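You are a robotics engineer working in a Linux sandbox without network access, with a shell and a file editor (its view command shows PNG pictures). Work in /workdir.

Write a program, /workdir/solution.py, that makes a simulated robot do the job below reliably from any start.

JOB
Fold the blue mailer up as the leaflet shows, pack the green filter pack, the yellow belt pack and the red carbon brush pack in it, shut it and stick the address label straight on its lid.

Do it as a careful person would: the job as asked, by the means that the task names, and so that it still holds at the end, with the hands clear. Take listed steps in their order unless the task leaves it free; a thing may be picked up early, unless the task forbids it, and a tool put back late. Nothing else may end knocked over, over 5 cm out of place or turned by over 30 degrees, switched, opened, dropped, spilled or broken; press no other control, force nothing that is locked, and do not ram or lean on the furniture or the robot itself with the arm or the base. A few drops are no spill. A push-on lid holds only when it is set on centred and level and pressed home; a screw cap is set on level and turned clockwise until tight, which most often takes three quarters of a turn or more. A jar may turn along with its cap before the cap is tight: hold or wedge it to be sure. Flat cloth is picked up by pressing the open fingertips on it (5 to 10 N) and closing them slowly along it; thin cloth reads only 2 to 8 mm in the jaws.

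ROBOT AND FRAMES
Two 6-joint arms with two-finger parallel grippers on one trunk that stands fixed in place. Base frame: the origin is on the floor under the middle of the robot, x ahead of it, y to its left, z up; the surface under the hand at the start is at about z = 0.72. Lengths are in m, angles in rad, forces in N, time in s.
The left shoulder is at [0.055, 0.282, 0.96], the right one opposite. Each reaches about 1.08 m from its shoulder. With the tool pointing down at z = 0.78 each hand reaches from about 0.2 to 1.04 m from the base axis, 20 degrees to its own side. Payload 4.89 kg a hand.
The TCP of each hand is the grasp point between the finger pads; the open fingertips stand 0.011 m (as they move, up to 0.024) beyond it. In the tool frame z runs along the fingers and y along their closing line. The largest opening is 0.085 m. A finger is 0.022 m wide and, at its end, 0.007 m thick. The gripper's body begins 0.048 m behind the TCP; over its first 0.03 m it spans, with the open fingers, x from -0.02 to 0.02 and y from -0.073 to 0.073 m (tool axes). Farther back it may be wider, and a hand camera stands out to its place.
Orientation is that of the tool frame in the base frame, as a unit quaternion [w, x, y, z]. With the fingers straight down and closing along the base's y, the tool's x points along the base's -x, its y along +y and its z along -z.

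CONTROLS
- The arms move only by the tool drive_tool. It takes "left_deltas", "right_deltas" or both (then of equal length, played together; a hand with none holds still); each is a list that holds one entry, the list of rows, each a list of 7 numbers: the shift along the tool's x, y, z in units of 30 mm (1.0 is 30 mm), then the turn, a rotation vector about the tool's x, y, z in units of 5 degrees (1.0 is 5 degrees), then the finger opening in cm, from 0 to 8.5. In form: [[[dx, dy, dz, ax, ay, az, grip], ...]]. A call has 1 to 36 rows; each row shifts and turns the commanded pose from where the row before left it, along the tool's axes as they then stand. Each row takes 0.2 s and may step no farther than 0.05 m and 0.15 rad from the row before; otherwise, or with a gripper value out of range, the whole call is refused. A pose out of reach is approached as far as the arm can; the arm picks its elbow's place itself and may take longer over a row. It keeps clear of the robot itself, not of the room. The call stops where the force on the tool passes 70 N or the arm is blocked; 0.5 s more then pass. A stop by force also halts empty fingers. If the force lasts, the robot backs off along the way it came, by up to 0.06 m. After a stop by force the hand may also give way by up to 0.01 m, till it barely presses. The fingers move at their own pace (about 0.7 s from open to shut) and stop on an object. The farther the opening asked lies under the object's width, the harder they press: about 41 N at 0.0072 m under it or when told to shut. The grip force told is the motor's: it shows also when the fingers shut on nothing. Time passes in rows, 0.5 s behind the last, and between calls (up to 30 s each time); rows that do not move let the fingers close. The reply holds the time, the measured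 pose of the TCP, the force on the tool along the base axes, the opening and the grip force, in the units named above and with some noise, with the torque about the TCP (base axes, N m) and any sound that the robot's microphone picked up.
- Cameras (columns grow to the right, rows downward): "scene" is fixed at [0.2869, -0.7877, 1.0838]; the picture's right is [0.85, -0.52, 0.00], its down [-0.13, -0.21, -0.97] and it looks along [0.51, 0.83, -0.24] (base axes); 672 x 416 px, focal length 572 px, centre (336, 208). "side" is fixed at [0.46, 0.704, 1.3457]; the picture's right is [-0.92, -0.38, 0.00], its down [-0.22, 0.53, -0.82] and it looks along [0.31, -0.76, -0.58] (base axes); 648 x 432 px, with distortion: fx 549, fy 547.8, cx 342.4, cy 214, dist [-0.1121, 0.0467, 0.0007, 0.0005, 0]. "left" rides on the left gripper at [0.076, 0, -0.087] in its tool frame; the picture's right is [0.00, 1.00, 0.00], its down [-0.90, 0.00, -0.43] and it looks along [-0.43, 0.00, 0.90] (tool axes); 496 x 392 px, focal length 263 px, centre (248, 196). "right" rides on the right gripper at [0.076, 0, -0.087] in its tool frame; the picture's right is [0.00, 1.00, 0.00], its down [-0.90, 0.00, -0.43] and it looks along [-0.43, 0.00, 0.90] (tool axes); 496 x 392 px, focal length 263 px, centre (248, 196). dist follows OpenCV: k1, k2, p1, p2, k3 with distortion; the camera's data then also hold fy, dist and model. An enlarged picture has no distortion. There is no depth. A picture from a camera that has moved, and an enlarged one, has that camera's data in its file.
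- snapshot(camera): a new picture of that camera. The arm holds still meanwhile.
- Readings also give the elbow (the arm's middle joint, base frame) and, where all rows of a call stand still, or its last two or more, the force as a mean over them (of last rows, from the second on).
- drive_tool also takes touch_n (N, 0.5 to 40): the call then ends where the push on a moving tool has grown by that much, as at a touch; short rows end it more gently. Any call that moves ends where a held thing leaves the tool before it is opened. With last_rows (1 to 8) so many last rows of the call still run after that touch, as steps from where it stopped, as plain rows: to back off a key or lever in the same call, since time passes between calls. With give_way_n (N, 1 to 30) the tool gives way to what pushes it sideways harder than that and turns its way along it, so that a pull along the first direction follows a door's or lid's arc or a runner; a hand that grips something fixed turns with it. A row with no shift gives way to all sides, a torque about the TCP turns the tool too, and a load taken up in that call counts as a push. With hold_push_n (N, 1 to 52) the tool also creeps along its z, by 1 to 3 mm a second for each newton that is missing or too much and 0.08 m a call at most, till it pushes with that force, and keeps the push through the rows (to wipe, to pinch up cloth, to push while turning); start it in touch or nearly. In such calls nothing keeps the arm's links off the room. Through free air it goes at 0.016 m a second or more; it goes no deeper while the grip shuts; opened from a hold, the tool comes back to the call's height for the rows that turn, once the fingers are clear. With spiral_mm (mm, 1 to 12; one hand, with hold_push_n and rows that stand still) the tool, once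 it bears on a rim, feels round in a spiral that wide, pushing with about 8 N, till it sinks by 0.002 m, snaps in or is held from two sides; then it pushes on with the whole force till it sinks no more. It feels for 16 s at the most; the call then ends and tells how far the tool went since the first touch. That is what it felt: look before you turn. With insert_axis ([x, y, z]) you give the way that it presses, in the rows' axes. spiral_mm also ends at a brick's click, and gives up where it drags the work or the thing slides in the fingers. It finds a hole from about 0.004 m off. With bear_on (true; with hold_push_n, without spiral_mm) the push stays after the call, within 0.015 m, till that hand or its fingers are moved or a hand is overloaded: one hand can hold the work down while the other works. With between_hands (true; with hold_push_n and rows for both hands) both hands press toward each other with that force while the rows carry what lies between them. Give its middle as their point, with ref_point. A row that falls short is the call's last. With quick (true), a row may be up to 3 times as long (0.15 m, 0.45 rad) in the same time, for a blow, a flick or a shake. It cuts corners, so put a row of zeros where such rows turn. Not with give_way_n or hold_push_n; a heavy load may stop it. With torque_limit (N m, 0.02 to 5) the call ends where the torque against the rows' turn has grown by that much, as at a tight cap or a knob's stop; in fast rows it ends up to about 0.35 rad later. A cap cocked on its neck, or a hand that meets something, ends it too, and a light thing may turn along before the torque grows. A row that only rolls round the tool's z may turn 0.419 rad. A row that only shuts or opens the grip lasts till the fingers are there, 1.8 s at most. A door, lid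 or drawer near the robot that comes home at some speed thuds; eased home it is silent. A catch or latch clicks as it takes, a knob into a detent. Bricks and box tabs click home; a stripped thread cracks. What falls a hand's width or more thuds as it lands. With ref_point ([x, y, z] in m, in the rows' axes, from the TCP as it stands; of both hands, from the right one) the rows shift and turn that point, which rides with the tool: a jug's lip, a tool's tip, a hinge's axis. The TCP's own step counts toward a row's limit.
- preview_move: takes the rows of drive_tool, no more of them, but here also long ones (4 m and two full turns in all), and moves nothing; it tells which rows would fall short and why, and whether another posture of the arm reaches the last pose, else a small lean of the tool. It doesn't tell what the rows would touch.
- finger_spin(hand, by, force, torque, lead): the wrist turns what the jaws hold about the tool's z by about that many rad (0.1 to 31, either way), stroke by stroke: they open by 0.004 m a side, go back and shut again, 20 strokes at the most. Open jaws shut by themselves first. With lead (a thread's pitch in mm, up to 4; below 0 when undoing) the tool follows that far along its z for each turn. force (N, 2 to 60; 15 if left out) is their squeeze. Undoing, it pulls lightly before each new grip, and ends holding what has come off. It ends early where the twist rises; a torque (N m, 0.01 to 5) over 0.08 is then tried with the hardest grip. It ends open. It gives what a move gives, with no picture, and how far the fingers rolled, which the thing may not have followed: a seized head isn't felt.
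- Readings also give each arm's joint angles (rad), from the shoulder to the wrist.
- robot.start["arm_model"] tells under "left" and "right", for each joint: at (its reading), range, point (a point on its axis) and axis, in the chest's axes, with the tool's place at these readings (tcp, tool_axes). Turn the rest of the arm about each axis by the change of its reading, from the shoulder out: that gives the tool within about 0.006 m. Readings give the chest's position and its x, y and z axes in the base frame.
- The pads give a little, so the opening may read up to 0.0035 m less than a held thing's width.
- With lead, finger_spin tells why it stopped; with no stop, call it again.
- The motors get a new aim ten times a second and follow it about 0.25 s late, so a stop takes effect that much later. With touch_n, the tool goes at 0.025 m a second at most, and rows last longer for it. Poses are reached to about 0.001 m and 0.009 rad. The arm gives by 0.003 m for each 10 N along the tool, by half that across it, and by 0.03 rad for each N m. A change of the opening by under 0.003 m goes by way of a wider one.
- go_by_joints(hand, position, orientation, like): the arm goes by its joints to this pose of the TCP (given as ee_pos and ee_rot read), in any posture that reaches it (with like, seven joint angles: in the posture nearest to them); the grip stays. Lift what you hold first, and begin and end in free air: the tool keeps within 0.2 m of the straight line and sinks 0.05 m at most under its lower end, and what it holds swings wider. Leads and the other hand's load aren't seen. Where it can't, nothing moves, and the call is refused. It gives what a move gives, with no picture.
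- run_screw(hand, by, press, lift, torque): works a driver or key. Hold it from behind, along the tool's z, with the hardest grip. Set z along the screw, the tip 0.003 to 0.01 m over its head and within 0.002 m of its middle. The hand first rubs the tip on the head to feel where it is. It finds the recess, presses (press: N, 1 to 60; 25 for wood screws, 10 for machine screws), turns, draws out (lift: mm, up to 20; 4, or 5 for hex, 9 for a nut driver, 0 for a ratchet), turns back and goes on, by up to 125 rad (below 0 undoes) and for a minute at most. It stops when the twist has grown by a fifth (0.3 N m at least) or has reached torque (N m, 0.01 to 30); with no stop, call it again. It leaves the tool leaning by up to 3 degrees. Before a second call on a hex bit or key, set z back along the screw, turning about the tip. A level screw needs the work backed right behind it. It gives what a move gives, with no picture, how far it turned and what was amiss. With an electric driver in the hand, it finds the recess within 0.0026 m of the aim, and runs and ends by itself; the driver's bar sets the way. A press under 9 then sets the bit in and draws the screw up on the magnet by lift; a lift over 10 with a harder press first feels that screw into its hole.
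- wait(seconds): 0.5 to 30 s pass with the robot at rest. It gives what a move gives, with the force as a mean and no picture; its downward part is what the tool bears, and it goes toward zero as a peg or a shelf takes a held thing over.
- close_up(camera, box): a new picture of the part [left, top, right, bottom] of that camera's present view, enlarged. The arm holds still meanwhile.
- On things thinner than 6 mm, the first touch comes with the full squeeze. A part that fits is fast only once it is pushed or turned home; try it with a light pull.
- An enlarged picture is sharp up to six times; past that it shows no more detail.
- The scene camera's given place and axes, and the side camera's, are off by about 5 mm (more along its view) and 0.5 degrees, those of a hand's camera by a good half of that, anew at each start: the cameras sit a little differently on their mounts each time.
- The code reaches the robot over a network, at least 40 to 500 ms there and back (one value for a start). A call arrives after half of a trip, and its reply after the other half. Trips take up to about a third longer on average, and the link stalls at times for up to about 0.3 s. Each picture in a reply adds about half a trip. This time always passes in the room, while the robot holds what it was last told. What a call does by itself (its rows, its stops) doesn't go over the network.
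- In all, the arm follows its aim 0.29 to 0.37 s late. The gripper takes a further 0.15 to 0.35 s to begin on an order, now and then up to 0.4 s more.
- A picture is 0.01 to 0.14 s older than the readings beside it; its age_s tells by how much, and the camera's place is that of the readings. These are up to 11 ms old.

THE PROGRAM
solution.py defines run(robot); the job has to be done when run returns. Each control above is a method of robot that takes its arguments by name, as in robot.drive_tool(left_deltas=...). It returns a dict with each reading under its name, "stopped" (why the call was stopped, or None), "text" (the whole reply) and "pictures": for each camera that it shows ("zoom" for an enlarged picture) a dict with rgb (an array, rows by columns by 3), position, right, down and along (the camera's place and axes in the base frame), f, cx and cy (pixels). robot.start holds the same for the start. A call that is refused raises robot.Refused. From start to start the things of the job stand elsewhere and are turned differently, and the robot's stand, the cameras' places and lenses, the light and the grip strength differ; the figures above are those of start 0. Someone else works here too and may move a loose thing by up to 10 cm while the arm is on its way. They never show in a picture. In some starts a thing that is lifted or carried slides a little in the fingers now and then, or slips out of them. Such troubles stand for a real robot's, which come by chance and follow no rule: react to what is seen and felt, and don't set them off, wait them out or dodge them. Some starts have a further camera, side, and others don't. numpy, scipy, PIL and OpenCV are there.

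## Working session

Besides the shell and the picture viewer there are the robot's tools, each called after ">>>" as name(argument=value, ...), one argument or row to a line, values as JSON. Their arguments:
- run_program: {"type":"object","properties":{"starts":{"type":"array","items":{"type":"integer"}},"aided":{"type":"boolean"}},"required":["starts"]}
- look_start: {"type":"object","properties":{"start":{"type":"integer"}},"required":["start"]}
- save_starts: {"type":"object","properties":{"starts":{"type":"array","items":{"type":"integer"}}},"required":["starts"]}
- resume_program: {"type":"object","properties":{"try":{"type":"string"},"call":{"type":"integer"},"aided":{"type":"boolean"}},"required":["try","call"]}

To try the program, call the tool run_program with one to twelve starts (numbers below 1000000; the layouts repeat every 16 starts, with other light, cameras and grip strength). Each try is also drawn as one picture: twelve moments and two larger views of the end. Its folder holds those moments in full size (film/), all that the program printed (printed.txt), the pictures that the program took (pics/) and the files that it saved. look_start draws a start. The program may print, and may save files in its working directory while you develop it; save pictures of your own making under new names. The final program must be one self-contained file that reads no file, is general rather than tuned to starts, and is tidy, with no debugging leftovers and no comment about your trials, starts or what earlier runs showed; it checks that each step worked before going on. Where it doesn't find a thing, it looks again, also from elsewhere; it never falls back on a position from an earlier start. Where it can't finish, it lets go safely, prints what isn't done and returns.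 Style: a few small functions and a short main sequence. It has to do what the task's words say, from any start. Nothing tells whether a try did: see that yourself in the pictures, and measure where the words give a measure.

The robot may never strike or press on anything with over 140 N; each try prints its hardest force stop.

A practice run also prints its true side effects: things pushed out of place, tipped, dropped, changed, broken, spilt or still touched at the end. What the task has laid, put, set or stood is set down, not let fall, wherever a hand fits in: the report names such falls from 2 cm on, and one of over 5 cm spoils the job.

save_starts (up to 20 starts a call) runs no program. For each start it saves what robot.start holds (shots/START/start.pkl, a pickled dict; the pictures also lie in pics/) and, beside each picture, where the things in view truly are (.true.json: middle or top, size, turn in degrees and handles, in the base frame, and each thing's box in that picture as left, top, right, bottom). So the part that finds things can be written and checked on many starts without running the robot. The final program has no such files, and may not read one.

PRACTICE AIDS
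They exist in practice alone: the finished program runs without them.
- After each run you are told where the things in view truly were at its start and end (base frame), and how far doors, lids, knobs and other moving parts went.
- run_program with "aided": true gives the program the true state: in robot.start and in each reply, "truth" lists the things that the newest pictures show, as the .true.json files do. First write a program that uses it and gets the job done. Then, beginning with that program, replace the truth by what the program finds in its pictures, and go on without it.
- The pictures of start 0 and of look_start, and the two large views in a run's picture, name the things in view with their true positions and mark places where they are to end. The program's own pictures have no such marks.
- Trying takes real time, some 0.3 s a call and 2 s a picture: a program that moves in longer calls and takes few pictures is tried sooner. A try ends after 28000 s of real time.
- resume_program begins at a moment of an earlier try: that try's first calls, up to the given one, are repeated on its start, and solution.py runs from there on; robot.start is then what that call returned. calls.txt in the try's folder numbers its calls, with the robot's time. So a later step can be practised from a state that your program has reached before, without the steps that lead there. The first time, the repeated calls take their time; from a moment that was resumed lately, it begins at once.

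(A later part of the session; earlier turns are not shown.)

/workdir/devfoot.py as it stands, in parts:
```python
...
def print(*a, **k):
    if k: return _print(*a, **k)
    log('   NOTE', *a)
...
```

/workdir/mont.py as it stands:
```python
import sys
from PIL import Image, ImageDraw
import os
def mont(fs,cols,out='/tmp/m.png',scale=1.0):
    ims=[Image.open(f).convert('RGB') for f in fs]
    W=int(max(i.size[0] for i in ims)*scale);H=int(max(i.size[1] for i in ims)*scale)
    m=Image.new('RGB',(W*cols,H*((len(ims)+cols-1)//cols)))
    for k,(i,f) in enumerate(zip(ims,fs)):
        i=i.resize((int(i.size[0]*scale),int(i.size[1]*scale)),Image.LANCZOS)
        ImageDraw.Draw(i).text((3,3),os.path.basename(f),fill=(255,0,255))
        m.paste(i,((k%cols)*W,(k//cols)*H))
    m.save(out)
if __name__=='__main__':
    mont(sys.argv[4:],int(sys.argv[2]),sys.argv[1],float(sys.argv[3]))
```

View /workdir/runs/104_start224/film.png

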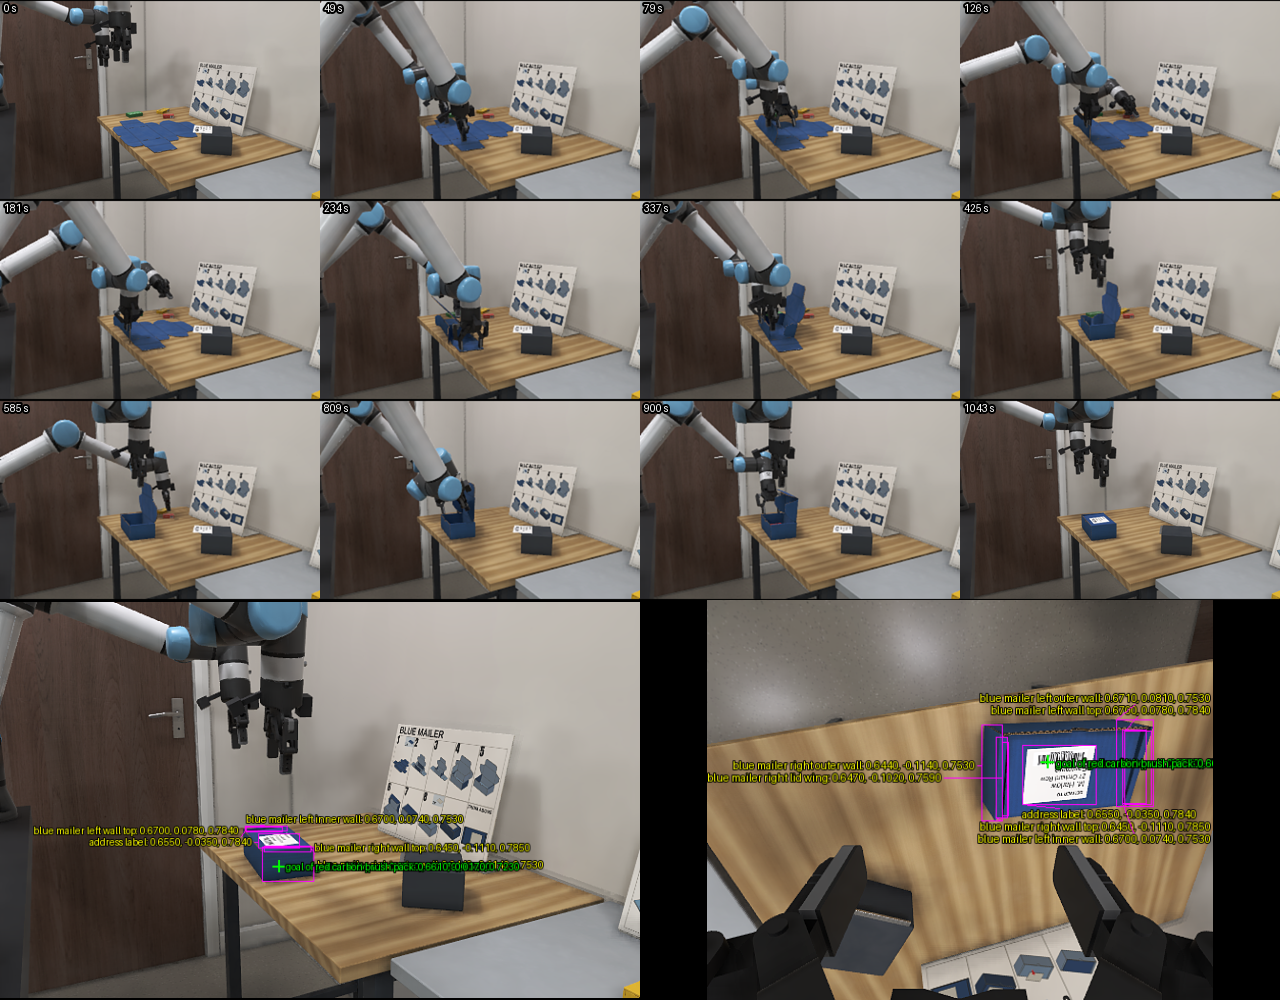

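View /workdir/runs/104_start226/film.png

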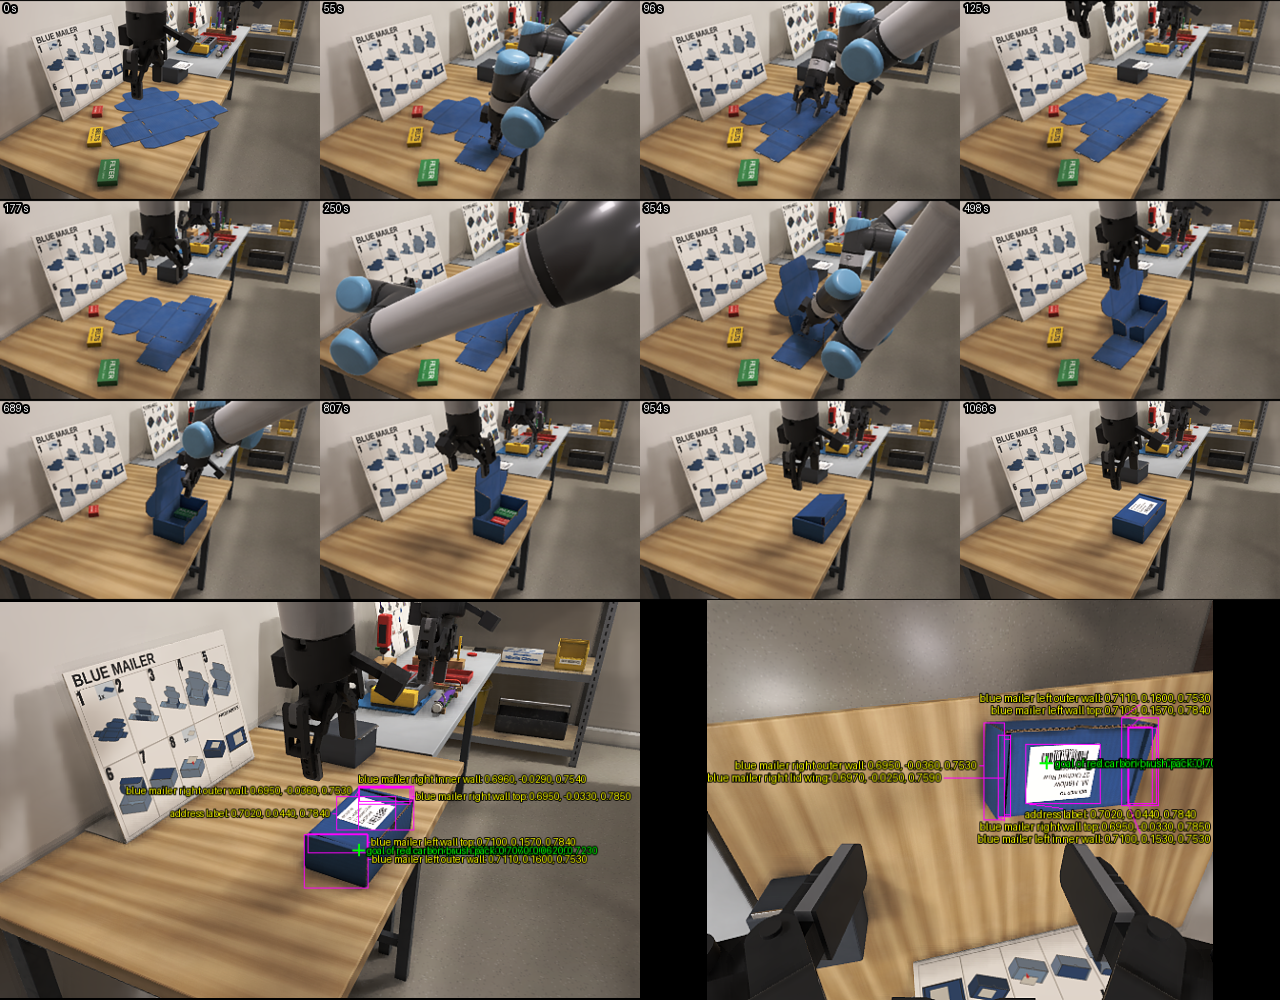

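```bash
cd /workdir; for s in 224 226; do echo == $s; head -130 runs/104_start$s/calls.txt | awk '{printf "%s:%s%s ", $1,$2,($4=="snapshot"?"S":"")}'; echo; done; cat src/e_slide.py
```

```text
== 224
1:4.4 2:4.6S 3:4.9S 4:9.0 5:9.2S 6:9.6S 7:13.2 8:13.4S 9:13.8S 10:21.5 11:21.7S 12:22.1S 13:24.1 14:26.1 15:28.5 16:29.7 17:31.7 18:31.9S 19:32.3S 20:35.8 21:36.0S 22:36.4S 23:39.7 24:42.4 25:42.6S 26:42.9S 27:44.9 28:46.9 29:48.5 30:49.5 31:51.5 32:51.8S 33:52.1S 34:55.6 35:55.8S 36:56.1S 37:59.6 38:61.5 39:61.7S 40:62.0S 41:65.5 42:65.7S 43:66.0S 44:70.9 45:78.9 46:81.2 47:83.6 48:85.2 49:86.6 50:89.1 51:93.8 52:95.0 53:97.3 54:100.7 55:100.9S 56:101.2S 57:104.8 58:105.0S 59:105.3S 60:108.6 61:112.2 62:117.9 63:120.7 64:123.2 65:125.6 66:127.6 67:133.3 68:137.8 69:141.8 70:143.1 71:145.2 72:147.6 73:147.8S 74:148.1S 75:151.6 76:151.8S 77:152.2S 78:155.5 79:159.3 80:162.5 81:164.2 82:164.4S 83:164.7S 84:168.2 85:168.4S 86:168.8S 87:172.1 88:175.7 89:181.2 90:184.0 91:186.4 92:188.9 93:190.9 94:195.9 95:200.4 96:204.5 97:205.7 98:207.8 99:210.0 100:210.2S 101:210.5S 102:214.1 103:214.3S 104:214.6S 105:218.0 106:225.5 107:233.6 108:234.6 109:238.0 110:239.7 111:242.1 112:248.7 113:250.0 114:252.1 115:255.5 116:255.7S 117:256.1S 118:259.6 119:259.8S 120:260.1S 121:263.5 122:270.8 123:278.9 124:280.7 125:283.8 126:291.8 127:292.9 128:295.7 129:297.7 130:301.1 
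== 226
1:3.5 2:3.7S 3:4.1S 4:8.7 5:8.9S 6:9.3S 7:12.9 8:13.1S 9:13.5S 10:23.6 11:23.8S 12:24.2S 13:26.1 14:28.1 15:33.2 16:34.2 17:36.2 18:36.5S 19:36.8S 20:40.4 21:40.6S 22:41.0S 23:44.3 24:46.9 25:47.1S 26:47.5S 27:49.4 28:51.5 29:54.9 30:55.9 31:57.9 32:58.2S 33:58.5S 34:62.1 35:62.3S 36:62.6S 37:66.0 38:67.7 39:68.0S 40:68.4S 41:71.9 42:72.1S 43:72.5S 44:76.7 45:84.5 46:87.7 47:90.1 48:92.5 49:96.2 50:97.4 51:99.2 52:102.7 53:103.0S 54:103.3S 55:106.9 56:107.1S 57:107.5S 58:110.8 59:113.1 60:113.3S 61:113.7S 62:117.2 63:117.5S 64:117.8S 65:121.2 66:124.9 67:128.2 68:129.8 69:130.0S 70:130.4S 71:133.9 72:134.2S 73:134.5S 74:137.9 75:141.2 76:141.4S 77:141.8S 78:143.9 79:145.9 80:149.1 81:150.3 82:152.3 83:152.5S 84:152.9S 85:156.4 86:156.7S 87:157.0S 88:160.4 89:163.1 90:163.3S 91:163.7S 92:165.7 93:167.8 94:170.2 95:171.2 96:173.2 97:173.5S 98:173.8S 99:177.4 100:177.6S 101:178.0S 102:181.3 103:183.0 104:183.2S 105:183.6S 106:187.1 107:187.3S 108:187.7S 109:191.5 110:194.7 111:198.2 112:198.4S 113:198.8S 114:202.3 115:202.5S 116:202.9S 117:206.2 118:211.8 119:219.8 120:220.8 121:223.2 122:224.8 123:226.2 124:228.7 125:232.6 126:233.9 127:235.1 128:238.5 129:238.8S 130:239.1S 


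# ---------------------------------------------------------------- sliding the blank to the table's edge

EDGE_U = -87  # where the table's edge is to lie, so that a finger gets under the front wall
BLANK = [(-117, 221, 145), (-56, 56, 234), (221, 279, 83)]  # rectangles: u from, u to, half width
ELBOWROOM = [(-130, 130, 285)]
STRETCHES = [(LEFT, (210, 262, 190)), (LEFT, (90, 105, 505)), (RIGHT, (90, -105, 505)),
             (LEFT, (110, 390, 200)), (RIGHT, (110, -390, 200))]  # the wrists' farthest places while folding


def clearance(frame, rectangles, points):
    u, v, _ = frame.local(points).T
    return min(np.max([u0 - u, u - u1, abs(v) - half], 0).min(initial=999) for u0, u1, half in rectangles)


def between(start, end, share):
    return Frame(*(start + share * vec(end.x - start.x, end.y - start.y, 0, wrap(end.yaw - start.yaw))))


def glide(start, end, step):
    """Frames on the way from one to the other; the blank's sides move by about a step between them."""
    length = np.hypot(end.x - start.x, end.y - start.y) + 2.4 * abs(wrap(end.yaw - start.yaw))
    return [between(start, end, share) for share in span(0, 1, step / max(length, step))[1:]]


def feeder_points(cell):
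    return cell.label.world([(u, v, 0) for u in span(-35, 107, 15) for v in span(-60, 60, 15)])


def choose_workplace(cell):
    """The place on the table's edge that is clearest of the feeder and the packs, and easy to reach."""
    feeder = feeder_points(cell)
    packs = np.vstack([np.zeros((0, 3))] + [pack.world(flat_face(*PACKS[colour][:2]))
                                           for colour, pack in cell.packs.items() if pack])

    def cost(place):
        way = glide(cell.box, place, 20)
        stretch = max(overreach(side, place.world(wrist)) for side, wrist in STRETCHES)
        lacks = (15 - min(clearance(frame, BLANK, feeder) for frame in way), 10 - clearance(place, ELBOWROOM, feeder),
                 10 - min(clearance(frame, BLANK, packs) for frame in way), 25 - clearance(place, BLANK, packs), stretch)
        return np.maximum(lacks, 0) @ (10, 10, 1, 1, 2) + 0.2 * stretch + abs(place.yaw - cell.table.yaw)

    return min((cell.table.shifted(-EDGE_U, v, 0, turn) for v in span(-180, 180, 10) for turn in (-5, 0, 5)), key=cost)


def drag(cell, goal):
    """Press a fingertip of each hand on the blank and carry it along."""
    tips = {side: Pose(vec(0, side * 135, CARD), lean(-8, side * 8)) for side in SIDES}
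    views = cell.look_from({side: tip.by(0, 0, 50) for side, tip in tips.items()})
    if refine(views, "blue", placed(mailer_faces({})), cell.box, (3, 3, 0.5, 1))[1] < 0.35:
        raise Trouble("the blank has been moved")
    cell.move_both({side: [tip.by(0, 0, 4).slow(15)] for side, tip in tips.items()})
    cell.move_both({side: [tip.by(0, 0, 4)] for side, tip in tips.items()}, rest=5, hold_push_n=10)
    cell.settle(*SIDES)
    table = np.mean([cell.aim[side].tip[2] for side in SIDES]) - CARD - 1.5
    held = {side: cell.where(side) for side in SIDES}
    way = glide(cell.box, goal, 7)
    cell.move_both({side: [frame.world_pose(pose) for frame in way] for side, pose in held.items()},
                   BASE, rest=1, hold_push_n=10)
    cell.settle(*SIDES)
    cell.box = goal._replace(z=table)
    cell.move_both({side: [cell.where(side).by(0, 0, 40)] for side in SIDES})


def lies_at(cell, place, most_u, most_v, most_turn):
    u, v, _ = place.local(cell.box[:3])
    return abs(u) < most_u and abs(v) < most_v and abs(wrap(cell.box.yaw - place.yaw)) < most_turn


def slide_to_edge(cell):
    goal = choose_workplace(cell)
    for excess in (0, 0.6, 0.6, 0.6, 0.3, 0.3):  # the card lags behind the fingers
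        drag(cell, between(cell.box, goal, 1 + excess))
        measure(cell)
        if lies_at(cell, goal, 6, 15, 3):
            calibrate(cell, look_round(cell, 0, cell.box) + look_round(cell, 1, cell.box), 0.1)
            cell.workplace = goal
            return
    raise Trouble("the blank did not slide to the table's edge")
```

```bash
cd /workdir; ls runs/104_start226/pics/*.png | head -50 | xargs -n1 basename | tr '\n' ' '; echo; ls runs/104_start226/film; sed -n '/^def refine/,/^def [a-z_]*(/p' src/b_vision.py; sed -n '/^def fit_mailer/,/^def [a-z_]*(/p' src/*.py | head -60
```

```text
000_left.png 000_right.png 000_scene.png 000_side.png 002_left.png 003_right.png 006_left.png 007_right.png 009_left.png 010_right.png 013_left.png 014_right.png 021_left.png 022_right.png 025_left.png 026_right.png 030_left.png 031_right.png 038_left.png 039_right.png 042_left.png 043_right.png 047_left.png 048_right.png 050_left.png 051_right.png 066_left.png 067_right.png 069_left.png 070_right.png 074_left.png 075_right.png 078_left.png 079_right.png 085_left.png 086_right.png 089_left.png 090_right.png 094_left.png 095_right.png 102_left.png 103_right.png 105_left.png 106_right.png 110_left.png 111_right.png 118_left.png 119_right.png 122_left.png 123_right.png 
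00_0s.png
01_55s.png
02_96s.png
03_125s.png
04_177s.png
05_250s.png
06_354s.png
07_498s.png
08_689s.png
09_807s.png
10_954s.png
11_1066s.png
def refine(views, colour, shape, x, spread, calibrate=False):
    """Fit the shape's silhouette to the colour's border; also gives the share of it that matches.

    The spread tells how far each parameter may be off. With calibrate the mounts are fitted too.
    """
    n, mounts = len(x), {view.side: view.mount for view in views} if calibrate else {}
    guess = np.concatenate([x, [0], *mounts.values()])
    spread = np.concatenate([spread, [2], *[MOUNT_SPREAD] * len(mounts)])
    x = guess.astype(float)

    def misses(x):
        corners, trial = np.vstack(shape(x[:n])), dict(zip(mounts, x[n + 1:].reshape(-1, 6)))
        return np.concatenate([sample(view.mask(colour)[1], view.project(rim @ corners, trial.get(view.side)), 1, "nearest")
                               for view, rim in zip(views, rims)]) - x[n]

    for tolerance in (10, 5, 2.5, 1.5):
        rims = [view.outline(shape(x[:n])) for view in views]
        for _ in range(3):
            miss = misses(x)
            slopes = np.stack([(misses(x + 0.05 * row) - miss) / 0.05 for row in np.diag(spread)], 1)
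            weighted = slopes.T / (1 + (miss / tolerance) ** 2) ** 2 / 9
            x -= spread * np.linalg.solve(weighted @ slopes + np.eye(len(x)), weighted @ miss + (x - guess) / spread)
    for mount, fitted in zip(mounts.values(), x[n + 1:].reshape(-1, 6)):
        mount[:] = fitted
    return x[:n], np.count_nonzero(abs(misses(x)) < 3) / max(len(miss), 12)


def find(views, colour, faces, z, areas, turns, allowed=lambda frame: True):
def fit_mailer(views, box, angles, changed):
    """The mailer's frame, its creases, and the match. The changed creases are tried at all angles."""
    names = list(angles)

    def shape(x):
        return placed(mailer_faces(dict(zip(names, x[4:]))))(x[:4])

    x = vec(*box, *angles.values())
    for _ in range(2):
        for name in changed:
            k, expected = 4 + names.index(name), angles[name]
            trials = [np.r_[x[:k], angle, x[k + 1:]] for angle in (expected, *range(-20, expected, 10))]
            x = max(trials, key=lambda trial: cover(views, "blue", shape(trial)) - 0.3 * min(abs(trial[k] - expected), 40))
        _, x = climb(views, "blue", shape, x, (2, 2, 0, 1, *[name == "back" for name in names]))
    x, match = refine(views, "blue", shape, x, (10, 10, 0.1, 5, *[5] * len(names)))
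    return Frame(*x[:4]), dict(zip(names, np.minimum(x[4:], 92))), match


def measure(cell, expected=(), sides=SIDES):
```

```bash
cd /workdir; d=runs/104_start226; python3 mont.py /tmp/m.png 3 1.0 $d/pics/050_left.png $d/pics/051_right.png $d/film/02_96s.png $d/pics/066_left.png $d/pics/067_right.png $d/film/03_125s.png; grep -n "MOUNT_SPREAD" src/*.py; sed -n '/^def survey/,$p' src/d_survey.py
```

```text
src/b_vision.py:8:MOUNT_SPREAD = vec(3, 3, 3, 0.3, 0.3, 0.3)
src/b_vision.py:153:    spread = np.concatenate([spread, [2], *[MOUNT_SPREAD] * len(mounts)])
def survey(cell):
    """Find the blank, the table's edge and the loose things."""
    locate_blank(cell, cell.views(*SIDES, pictures=cell.robot.start["pictures"]))
    first = look_round(cell, 0, cell.box._replace(yaw=np.clip(cell.box.yaw, -15, 15)))
    square = cell.box._replace(yaw=find_table_edge(first, cell.box).yaw)
    views = first + look_round(cell, 1, square) + look_round(cell, 2, square)
    calibrate(cell, views, 1)
    cell.table = find_table_edge(first, cell.box)
    for _ in range(2):
        cell.label = cell.label or find_label(views, cell.box.z + FEEDER_HEIGHT, on_table(cell))
        cell.packs = {colour: cell.packs.get(colour) or find_pack(views, colour, cell.box.z, on_table(cell)) for colour in PACKS}
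        if cell.label and all(cell.packs.values()):
            return
        views = look_round(cell, 3, square)
    raise Trouble("the label or a pack was not found")


def fit_mailer(views, box, angles, changed):
    """The mailer's frame, its creases, and the match. The changed creases are tried at all angles."""
    names = list(angles)

    def shape(x):
        return placed(mailer_faces(dict(zip(names, x[4:]))))(x[:4])

    x = vec(*box, *angles.values())
    for _ in range(2):
        for name in changed:
            k, expected = 4 + names.index(name), angles[name]
            trials = [np.r_[x[:k], angle, x[k + 1:]] for angle in (expected, *range(-20, expected, 10))]
            x = max(trials, key=lambda trial: cover(views, "blue", shape(trial)) - 0.3 * min(abs(trial[k] - expected), 40))
        _, x = climb(views, "blue", shape, x, (2, 2, 0, 1, *[name == "back" for name in names]))
    x, match = refine(views, "blue", shape, x, (10, 10, 0.1, 5, *[5] * len(names)))
    return Frame(*x[:4]), dict(zip(names, np.minimum(x[4:], 92))), match


def measure(cell, expected=(), sides=SIDES):
    """Bring the hands up and see how the mailer lies and how far its creases are folded."""
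    for _ in range(3):
        before, views = cell.box, look_round(cell, 0, cell.box, sides) + look_round(cell, 1, cell.box, sides)
        cell.move_both({side: [lookout(side)] for side in sides})
        fit = partial(fit_mailer, views, angles={**cell.angles, **dict(expected)}, changed=expected)
        box, _, match = first = fit(before)
        box, angles, match = max([first] + [fit(box.shifted(u, 0)) for u in (-8, 8) if match < 0.87], key=lambda found: found[2])
        cell.box = box if match > 0.3 else before
        if match > 0.6 and near(before, 30)(box):
            cell.angles = angles
            return
    raise Trouble("the mailer does not look as it should")
```

View /tmp/m.png

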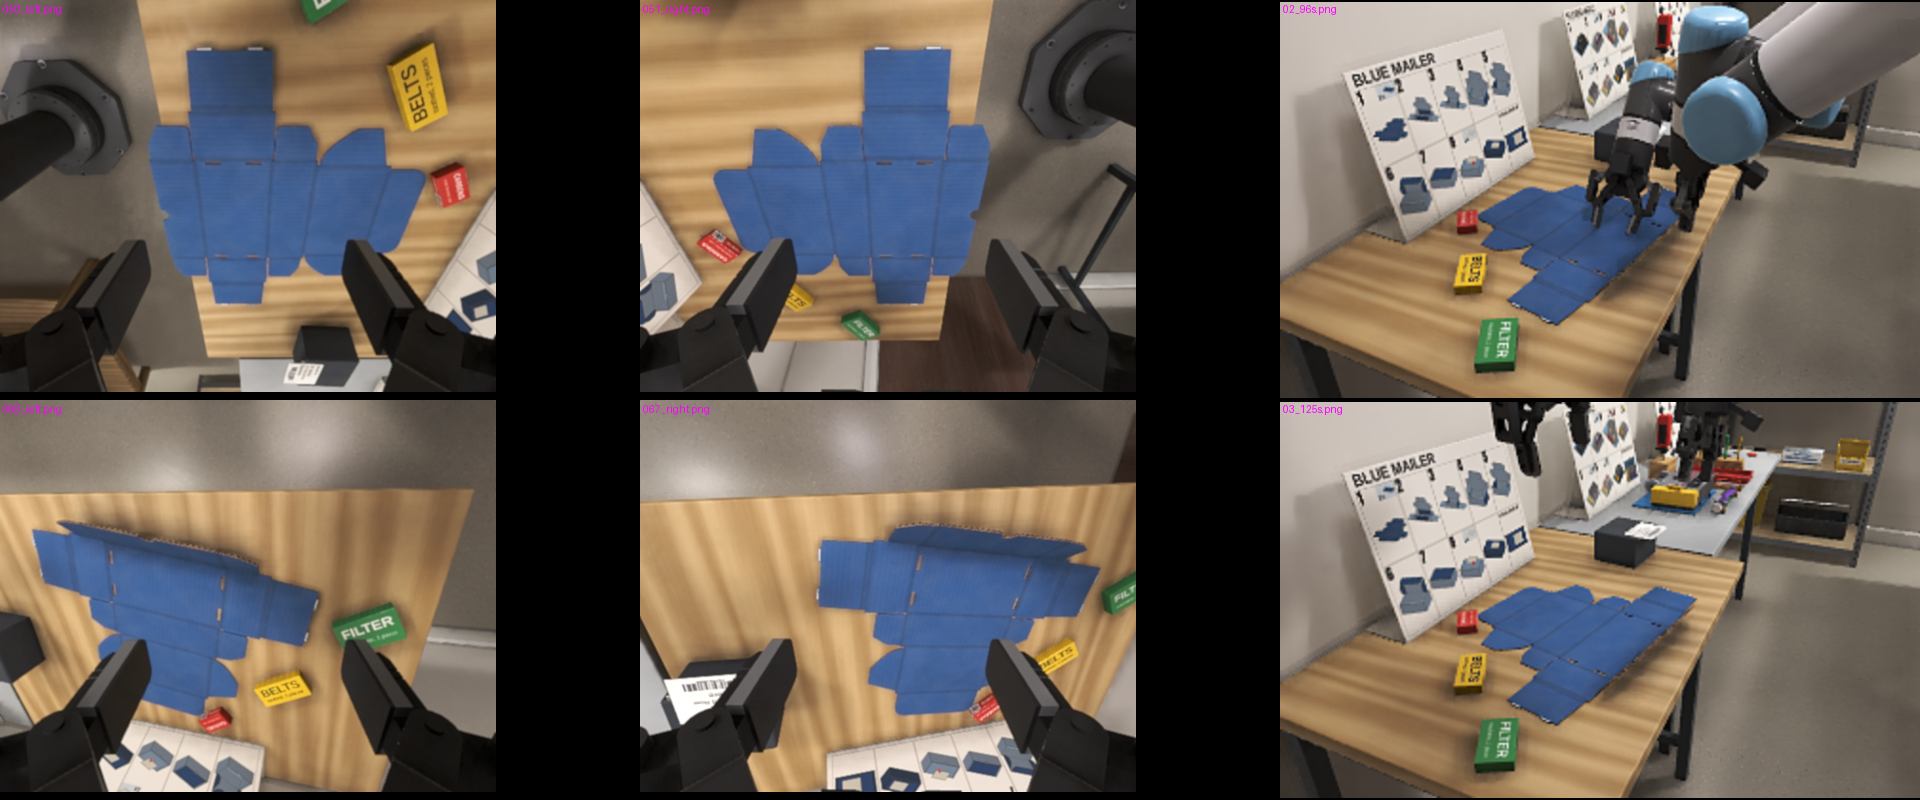

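```bash
cd /workdir; cat > solution.py <<'EOF'
def run(robot):
    print("\n".join(l for l in robot.start["text"].split("\n") if not l.startswith(("chest", "left_joint", "right_joint", "left_elbow", "right_elbow"))))
EOF
for r in runs/103_* runs/098_*; do grep "STEP 2 " -A8 $r/log.txt | grep -v "STEP\|measure" | head -3 | cut -c1-170; echo; done | head -70
```

```text
#44 t=70 fold_front>hold_down:733 L[63.9 24.8  9.3] F[-3.3 -2.7 23.7] g67.7
#45 t=78 attempt>fold_front:808 L[64.3 25.1  9.3] F[-0.6 -2.7 24.4] g67.7 R[-45.3 -49.6  47.1] F[-4.8  0.2 -0.2] g0.0
#46 t=80 attempt>fold_front:808 L[64.3 25.1  9.3] F[-1.3 -2.3 23.7] g67.7 R[-10.  -49.2  48.2] F[-0.4 -0.1  2.1] g0.0

#44 t=80 fold_front>hold_down:733 R[ 63.2 -23.3   9.1] F[-5.   1.3 27.2] g66.5
#45 t=89 attempt>fold_front:808 L[-43.7  49.4  47.9] F[-2.2  0.3 -0.2] g0.0 R[ 64.  -23.5   9.1] F[-1.4  2.2 26.3] g67.4
#46 t=91 attempt>fold_front:808 L[-8.3 48.9 47.4] F[-2.9 -0.5  3.4] g0.0 R[ 64.2 -23.5   9.1] F[-2.   1.1 26.3] g67.4

#44 t=63 fold_front>hold_down:733 L[64.9 25.6  9.5] F[-3.3  0.1 24.3] g67.8
#45 t=71 attempt>fold_front:808 L[66.  25.5  9.3] F[-0.2 -1.1 23.4] g67.8 R[-46.7 -51.7  47.3] F[-2.8  0.9  0.5] g0.1
#46 t=73 attempt>fold_front:808 L[66.  25.6  9.3] F[-0.8 -0.8 23.2] g67.8 R[-10.7 -51.4  48.5] F[-0.6  0.3  2.5] g0.1

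#44 t=67 fold_front>hold_down:733 L[63.9 23.3  9.6] F[-4.9  1.4 25.3] g67.7
#45 t=75 attempt>fold_front:808 L[64.8 23.   9.5] F[-2.  -1.3 25. ] g66.8 R[-44.3 -51.6  46.8] F[-5.   0.6 -0.2] g0.1
#46 t=78 attempt>fold_front:808 L[64.8 23.   9.5] F[-1.3 -1.  24.4] g66.8 R[ -9.9 -50.4  48.4] F[-0.6  0.3  2.1] g0.1

#44 t=76 fold_front>hold_down:733 L[64.1 24.7  9.3] F[-3.5 -1.6 22.4] g66.7
#45 t=84 attempt>fold_front:808 L[65.3 24.5  9.3] F[-1.  -2.4 21.9] g66.3 R[-45.7 -50.4  46. ] F[-4.5  0.  -0.1] g0.0
#46 t=87 attempt>fold_front:808 L[65.4 24.5  9.3] F[-0.6 -1.8 21.5] g66.3 R[ -8.9 -50.   47.7] F[-0.4  0.9  3. ] g0.0

#44 t=71 fold_front>hold_down:733 R[ 66.6 -25.8   9.3] F[-1.3 -4.1 21.6] g67.0
#45 t=79 attempt>fold_front:808 L[-46.8  51.3  44.9] F[-3.9  0.6  0.4] g0.2 R[ 67.1 -24.2   9.2] F[-0.7  0.  21.1] g65.9
#46 t=81 attempt>fold_front:808 L[-9.9 50.  46.1] F[-1.6 -0.2  3.4] g0.2 R[ 67.3 -24.2   9.1] F[-0.1 -0.4 21.5] g65.9

#44 t=73 fold_front>hold_down:733 R[ 64.8 -24.6   9.3] F[-3.2 -0.3 20.9] g67.1
#45 t=82 attempt>fold_front:808 L[-45.6  49.8  47.2] F[-4.1 -0.  -0.5] g0.0 R[ 65.7 -24.5   9.2] F[-0.6  1.7 20.2] g67.1
#46 t=84 attempt>fold_front:808 L[-8.5 49.2 48.9] F[-0.6  0.7  2.3] g0.0 R[ 65.7 -24.5   9.2] F[-0.7  1.2 20.7] g67.1

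#44 t=64 fold_front>hold_down:733 L[63.8 26.2  9. ] F[-2.9  1.4 23.9] g68.1
#45 t=72 attempt>fold_front:808 L[65.2 26.   9.2] F[-0.1 -0.8 23. ] g68.1 R[-45.5 -50.5  47.3] F[-3.9 -0.6  0.5] g0.3
#46 t=74 attempt>fold_front:808 L[65.1 26.   9.2] F[ 0.6  0.4 22.6] g68.1 R[ -9.1 -50.5  48.8] F[-0.4 -0.5  2.2] g0.3

#44 t=71 fold_front>hold_down:733 R[ 64.6 -24.9   9.2] F[-4.3  0.  21. ] g68.2
#45 t=79 attempt>fold_front:808 L[-45.3  49.9  47.8] F[-4.1  0.   0.3] g0.0 R[ 65.9 -24.5   9.3] F[-1.2  2.3 21.8] g68.2
#46 t=81 attempt>fold_front:808 L[-9.7 49.8 49.7] F[ 0.2 -0.6  2.6] g0.0 R[ 65.9 -24.5   9.3] F[-0.9  1.6 21.5] g68.2

#44 t=76 fold_front>hold_down:733 L[64.2 25.8  9.2] F[-3.1  0.5 22.5] g66.8
#45 t=84 attempt>fold_front:808 L[64.6 25.5  9.1] F[-0.7 -1.3 24.6] g66.8 R[-45.9 -50.7  46.5] F[-4.2  1.   0.4] g0.0
#46 t=86 attempt>fold_front:808 L[64.6 25.4  9.1] F[-0.4 -1.5 24.2] g66.8 R[ -9.4 -50.5  47.8] F[-0.5 -0.3  2.2] g0.0

#44 t=72 fold_front>hold_down:733 L[63.6 25.2  9.4] F[-3.6  0.7 22.8] g67.8
#45 t=80 attempt>fold_front:808 L[64.9 25.   9.3] F[-1.  -0.7 22.3] g67.8 R[-45.3 -49.8  47.5] F[-3.6 -0.1  0.4] g0.0
#46 t=82 attempt>fold_front:808 L[64.9 25.   9.3] F[-1.5 -1.4 22.9] g67.8 R[-10.2 -50.2  48.2] F[-1.6  1.   1.4] g0.0

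#44 t=68 fold_front>hold_down:733 L[63.7 25.   9.1] F[-1.9  0.1 20.3] g66.9
#45 t=76 attempt>fold_front:808 L[64.6 24.9  9.3] F[-0.9 -2.7 21.3] g67.0 R[-44.9 -50.8  45.5] F[-4.5  0.3  0.5] g0.0
#46 t=78 attempt>fold_front:808 L[64.6 24.9  9.3] F[-0.1 -2.6 21.4] g67.2 R[ -9.4 -49.8  47.4] F[-1.4 -1.1  2.6] g0.0

#44 t=70 fold_front>hold_down:733 R[ 64.6 -23.9   9.2] F[-1.9  0.2 21.2] g66.8
#45 t=78 attempt>fold_front:808 L[-44.8  50.5  46.5] F[-3.8  0.7  0. ] g0.0 R[ 65.  -23.6   9.1] F[ 0.4  0.9 20.1] g66.8
#46 t=80 attempt>fold_front:808 L[-8.4 50.  47.9] F[-2.  -0.1  2. ] g0.0 R[ 65.  -23.6   9.1] F[ 1.7  1.3 20.8] g66.8

#44 t=69 fold_front>hold_down:733 R[ 67.2 -27.4   9.3] F[-1.9 -1.  21.5] g67.6
#45 t=77 attempt>fold_front:808 L[-45.3  51.9  49.5] F[-4.7  0.8 -0.8] g0.1 R[ 68.4 -26.2   9.3] F[-0.3 -0.  20.8] g67.3
#46 t=79 attempt>fold_front:808 L[-8.8 51.9 48.4] F[-0.8  0.5  2.6] g0.1 R[ 68.6 -26.2   9.2] F[ 0.1  0.8 20.5] g67.3

#44 t=70 fold_front>hold_down:733 R[ 64.2 -25.2   9.3] F[-3.  -0.7 20.3] g66.8
#45 t=78 attempt>fold_front:808 L[-45.5  52.2  45.7] F[-3.5  0.6  0. ] g0.2 R[ 65.1 -25.    9.3] F[ 1.  -0.6 21.8] g66.8
#46 t=80 attempt>fold_front:808 L[-8.9 51.5 47.3] F[-0.6 -0.9  1.7] g0.2 R[ 65.1 -25.    9.3] F[ 0.2  2.  21. ] g66.8

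#44 t=65 fold_front>hold_down:733 L[65.  22.6  9.2] F[ 0.2  2.3 20.4] g66.6
#45 t=73 attempt>fold_front:808 L[65.3 22.1  9.5] F[ 0.1 -0.6 21.9] g67.3 R[-45.2 -49.9  48.2] F[-4.1  0.4  0.4] g0.1
#46 t=75 attempt>fold_front:808 L[65.3 22.1  9.3] F[ 0.1 -0.7 21. ] g66.8 R[-10.9 -49.1  47.2] F[-1.5 -0.2  2.7] g0.1
```

>>> resume_program(
  try="104_start226",
  call=44,
  aided=true,
)

```text
start 226: the program ran to its end; ended at 77 s after 0 calls; force stops 0; side effects: spares mailer is still touched; spares mailer back is still touched; picture: runs/105_start226/film.png
truly, at the start (base frame, m): blue mailer middle [0.745, 0.058, 0.721], turned -127.0 degrees; green filter pack middle [0.79, 0.37, 0.729], turned 119.0 degrees; blue mailer inside top [0.748, 0.055, 0.723], turned -127.0 degrees; yellow belt pack middle [0.92, 0.256, 0.728], turned 121.0 degrees; red carbon brush pack middle [1.009, 0.125, 0.729], turned -59.0 degrees; address label middle [0.83, -0.299, 0.795], turned -95.0 degrees; blue mailer right inner wall middle [0.625, -0.101, 0.721], turned to 0.0 degrees (shut 90.0, open 0.0); blue mailer left front ear middle [0.75, 0.202, 0.721], turned to -0.0 degrees (shut 90.0, open 0.0); blue mailer right wall top middle [0.646, -0.074, 0.721], turned to 0.0 degrees (shut 90.0, open 0.0); blue mailer right back ear middle [0.74, -0.087, 0.721], turned to 0.0 degrees (shut 90.0, open 0.0); blue mailer right outer wall middle [0.667, -0.046, 0.721], turned to -0.0 degrees (shut 90.0, open 0.0); blue mailer right lid wing middle [0.813, -0.132, 0.721], turned to 0.0 degrees (shut 90.0, open 0.0); blue mailer left inner wall middle [0.865, 0.216, 0.721], turned to 0.0 degrees (shut 90.0, open 0.0); blue mailer left wall top middle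 [0.844, 0.189, 0.721], turned to 0.0 degrees (shut 90.0, open 0.0); blue mailer left outer wall middle [0.823, 0.161, 0.721], turned to -0.0 degrees (shut 90.0, open 0.0); blue mailer front wall middle [0.677, 0.109, 0.721], turned to 0.0 degrees (shut 90.0, open 0.0)
truly, at the end (base frame, m): blue mailer middle [0.7, 0.069, 0.721], turned -91.0 degrees; green filter pack middle [0.79, 0.37, 0.729], turned 119.0 degrees; blue mailer inside top [0.704, 0.069, 0.723], turned -91.0 degrees; yellow belt pack middle [0.92, 0.256, 0.728], turned 121.0 degrees; red carbon brush pack middle [1.009, 0.125, 0.729], turned -59.0 degrees; address label middle [0.83, -0.299, 0.795], turned -95.0 degrees; blue mailer back wall middle [0.785, 0.068, 0.721], turned to 0.0 degrees (shut 90.0, open 0.0); blue mailer right back ear middle [0.782, -0.05, 0.722], turned to 0.0 degrees (shut 90.0, open 0.0); blue mailer lid middle [0.868, 0.067, 0.721], turned to 0.0 degrees (shut 90.0, open 0.0); blue mailer right outer wall middle [0.698, -0.061, 0.721], turned to 0.0 degrees (shut 90.0, open 0.0); blue mailer right lid wing middle [0.867, -0.043, 0.722], turned to 0.0 degrees (shut 90.0, open 0.0); blue mailer right wall top middle [0.698, -0.096, 0.722], turned to 0.4 degrees (shut 90.0, open 0.0); blue mailer left back ear middle [0.785, 0.186, 0.722], turned to 0.1 degrees (shut 90.0, open 0.0); blue mailer front wall middle [0.615, 0.07, 0.722], turned to 0.1 degrees (shut 90.0, open 0.0); blue mailer right front ear middle [0.615, -0.048, 0.722], turned to 0.0 degrees (shut 90.0, open 0.0); blue mailer right inner wall middle [0.697, -0.13, 0.722], turned to -0.0 degrees (shut 90.0, open 0.0)
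truly, parts that move: blue mailer right inner wall turns from 90 (shut) to 0 (open) degrees: 0 at the start, 0 to 0 on the way, -0 at the end; blue mailer left front ear turns from 90 (shut) to 0 (open) degrees: -0 at the start, -0 to 0.1 on the way, 0.1 at the end; blue mailer right wall top turns from 90 (shut) to 0 (open) degrees: 0 at the start, 0 to 0.4 on the way, 0.4 at the end; blue mailer right back ear turns from 90 (shut) to 0 (open) degrees: 0 at the start, 0 to 0 on the way, 0 at the end; blue mailer right outer wall turns from 90 (shut) to 0 (open) degrees: -0 at the start, -0 to -0 on the way, 0 at the end; blue mailer right lid wing turns from 90 (shut) to 0 (open) degrees: 0 at the start, 0 to 0 on the way, 0 at the end; blue mailer left inner wall turns from 90 (shut) to 0 (open) degrees: 0 at the start, 0 to 0 on the way, -0 at the end; blue mailer left wall top turns from 90 (shut) to 0 (open) degrees: 0 at the start, 0 to 1.2 on the way, 1.2 at the end
t: 76.7
left_ee_pos: [0.723, 0.24, 0.9822]
left_ee_rot: [0.048, 0.709, 0.702, -0.05]
left_ft_force: [0.1, -0.7, 0.8]
left_ft_torque: [-0.05, 0.0, -0.01]
left_finger_gap: 0.0856
left_gripper_force: 0.1
right_ee_pos: [0.7657, 0.0332, 0.7429]
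right_ee_rot: [0.216, -0.668, 0.68, 0.211]
right_ft_force: [-1.7, 1.4, 21.0]
right_ft_torque: [0.03, 0.41, 0.06]
right_finger_gap: 0.0663
right_gripper_force: 5.7
right joints allow a turn about the tool's z of: [4.189, -1.745]
```

>>> resume_program(
  try="104_start226",
  call=45,
  aided=true,
)

```text
start 226: the program ran to its end; ended at 85 s after 0 calls; force stops 0; side effects: spares mailer front is still touched; picture: runs/106_start226/film.png
truly, at the start (base frame, m): blue mailer middle [0.745, 0.058, 0.721], turned -127.0 degrees; green filter pack middle [0.79, 0.37, 0.729], turned 119.0 degrees; blue mailer inside top [0.748, 0.055, 0.723], turned -127.0 degrees; yellow belt pack middle [0.92, 0.256, 0.728], turned 121.0 degrees; red carbon brush pack middle [1.009, 0.125, 0.729], turned -59.0 degrees; address label middle [0.83, -0.299, 0.795], turned -95.0 degrees; blue mailer right inner wall middle [0.625, -0.101, 0.721], turned to 0.0 degrees (shut 90.0, open 0.0); blue mailer left front ear middle [0.75, 0.202, 0.721], turned to -0.0 degrees (shut 90.0, open 0.0); blue mailer right wall top middle [0.646, -0.074, 0.721], turned to 0.0 degrees (shut 90.0, open 0.0); blue mailer right back ear middle [0.74, -0.087, 0.721], turned to 0.0 degrees (shut 90.0, open 0.0); blue mailer right outer wall middle [0.667, -0.046, 0.721], turned to -0.0 degrees (shut 90.0, open 0.0); blue mailer right lid wing middle [0.813, -0.132, 0.721], turned to 0.0 degrees (shut 90.0, open 0.0); blue mailer left inner wall middle [0.865, 0.216, 0.721], turned to 0.0 degrees (shut 90.0, open 0.0); blue mailer left wall top middle [0.844, 0.189, 0.721], turned to 0.0 degrees (shut 90.0, open 0.0); blue mailer left outer wall middle [0.823, 0.161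, 0.721], turned to -0.0 degrees (shut 90.0, open 0.0); blue mailer front wall middle [0.677, 0.109, 0.721], turned to 0.0 degrees (shut 90.0, open 0.0)
truly, at the end (base frame, m): blue mailer middle [0.74, 0.065, 0.722], turned -98.0 degrees; green filter pack middle [0.79, 0.37, 0.729], turned 119.0 degrees; blue mailer inside top [0.744, 0.064, 0.723], turned -98.0 degrees; yellow belt pack middle [0.92, 0.256, 0.728], turned 121.0 degrees; red carbon brush pack middle [1.024, 0.128, 0.729], turned -56.0 degrees; address label middle [0.83, -0.299, 0.795], turned -95.0 degrees; blue mailer back wall middle [0.825, 0.053, 0.721], turned to 0.2 degrees (shut 90.0, open 0.0); blue mailer front wall middle [0.669, 0.075, 0.747], turned to 52.3 degrees (shut 90.0, open 0.0); blue mailer left front ear middle [0.685, 0.192, 0.746], turned to 0.1 degrees (shut 90.0, open 0.0); blue mailer right back ear middle [0.807, -0.064, 0.722], turned to 0.2 degrees (shut 90.0, open 0.0); blue mailer right outer wall middle [0.723, -0.064, 0.722], turned to 0.0 degrees (shut 90.0, open 0.0); blue mailer right front ear middle [0.653, -0.043, 0.746], turned to 0.0 degrees (shut 90.0, open 0.0); blue mailer right wall top middle [0.718, -0.098, 0.722], turned to 0.4 degrees (shut 90.0, open 0.0); blue mailer lid middle [0.907, 0.042, 0.722], turned to 0.0 degrees (shut 90.0, open 0.0); blue mailer left outer wall middle [0.758, 0.194, 0.722], turned to 0.0 degrees (shut 90.0, open 0.0); blue mailer left back ear middle [0.839, 0.171, 0.722], turned to 0.1 degrees (shut 90.0, open 0.0)
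truly, parts that move: blue mailer right inner wall turns from 90 (shut) to 0 (open) degrees: 0 at the start, 0 to 0 on the way, -0 at the end; blue mailer left front ear turns from 90 (shut) to 0 (open) degrees: -0 at the start, -0 to 0.1 on the way, 0.1 at the end; blue mailer right wall top turns from 90 (shut) to 0 (open) degrees: 0 at the start, 0 to 0.4 on the way, 0.4 at the end; blue mailer right back ear turns from 90 (shut) to 0 (open) degrees: 0 at the start, 0 to 0.2 on the way, 0.2 at the end; blue mailer right outer wall turns from 90 (shut) to 0 (open) degrees: -0 at the start, -0 to -0 on the way, 0 at the end; blue mailer right lid wing turns from 90 (shut) to 0 (open) degrees: 0 at the start, 0 to 0 on the way, 0 at the end; blue mailer left inner wall turns from 90 (shut) to 0 (open) degrees: 0 at the start, 0 to 0 on the way, 0 at the end; blue mailer left wall top turns from 90 (shut) to 0 (open) degrees: 0 at the start, 0 to 0 on the way, 0 at the end
t: 84.5
left_ee_pos: [0.6426, 0.1229, 0.7883]
left_ee_rot: [0.006, 0.008, 0.998, -0.069]
left_ft_force: [-0.2, -0.7, 0.8]
left_ft_torque: [-0.04, 0.0, -0.01]
left_finger_gap: 0.0
left_gripper_force: 33.6
right_ee_pos: [0.7666, 0.0322, 0.7442]
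right_ee_rot: [0.218, -0.666, 0.681, 0.212]
right_ft_force: [0.5, -0.2, 0.0]
right_ft_torque: [0.01, 0.01, -0.01]
right_finger_gap: 0.0652
right_gripper_force: 0.1
left joints allow a turn about the tool's z of: [3.142, -2.793]
stopped in row 36 (right hand): the held thing left the tool; the commanded pose is now the measured one
```

```bash
cd /workdir; cp good_102.py solution.py
```

```text
(no output)
```

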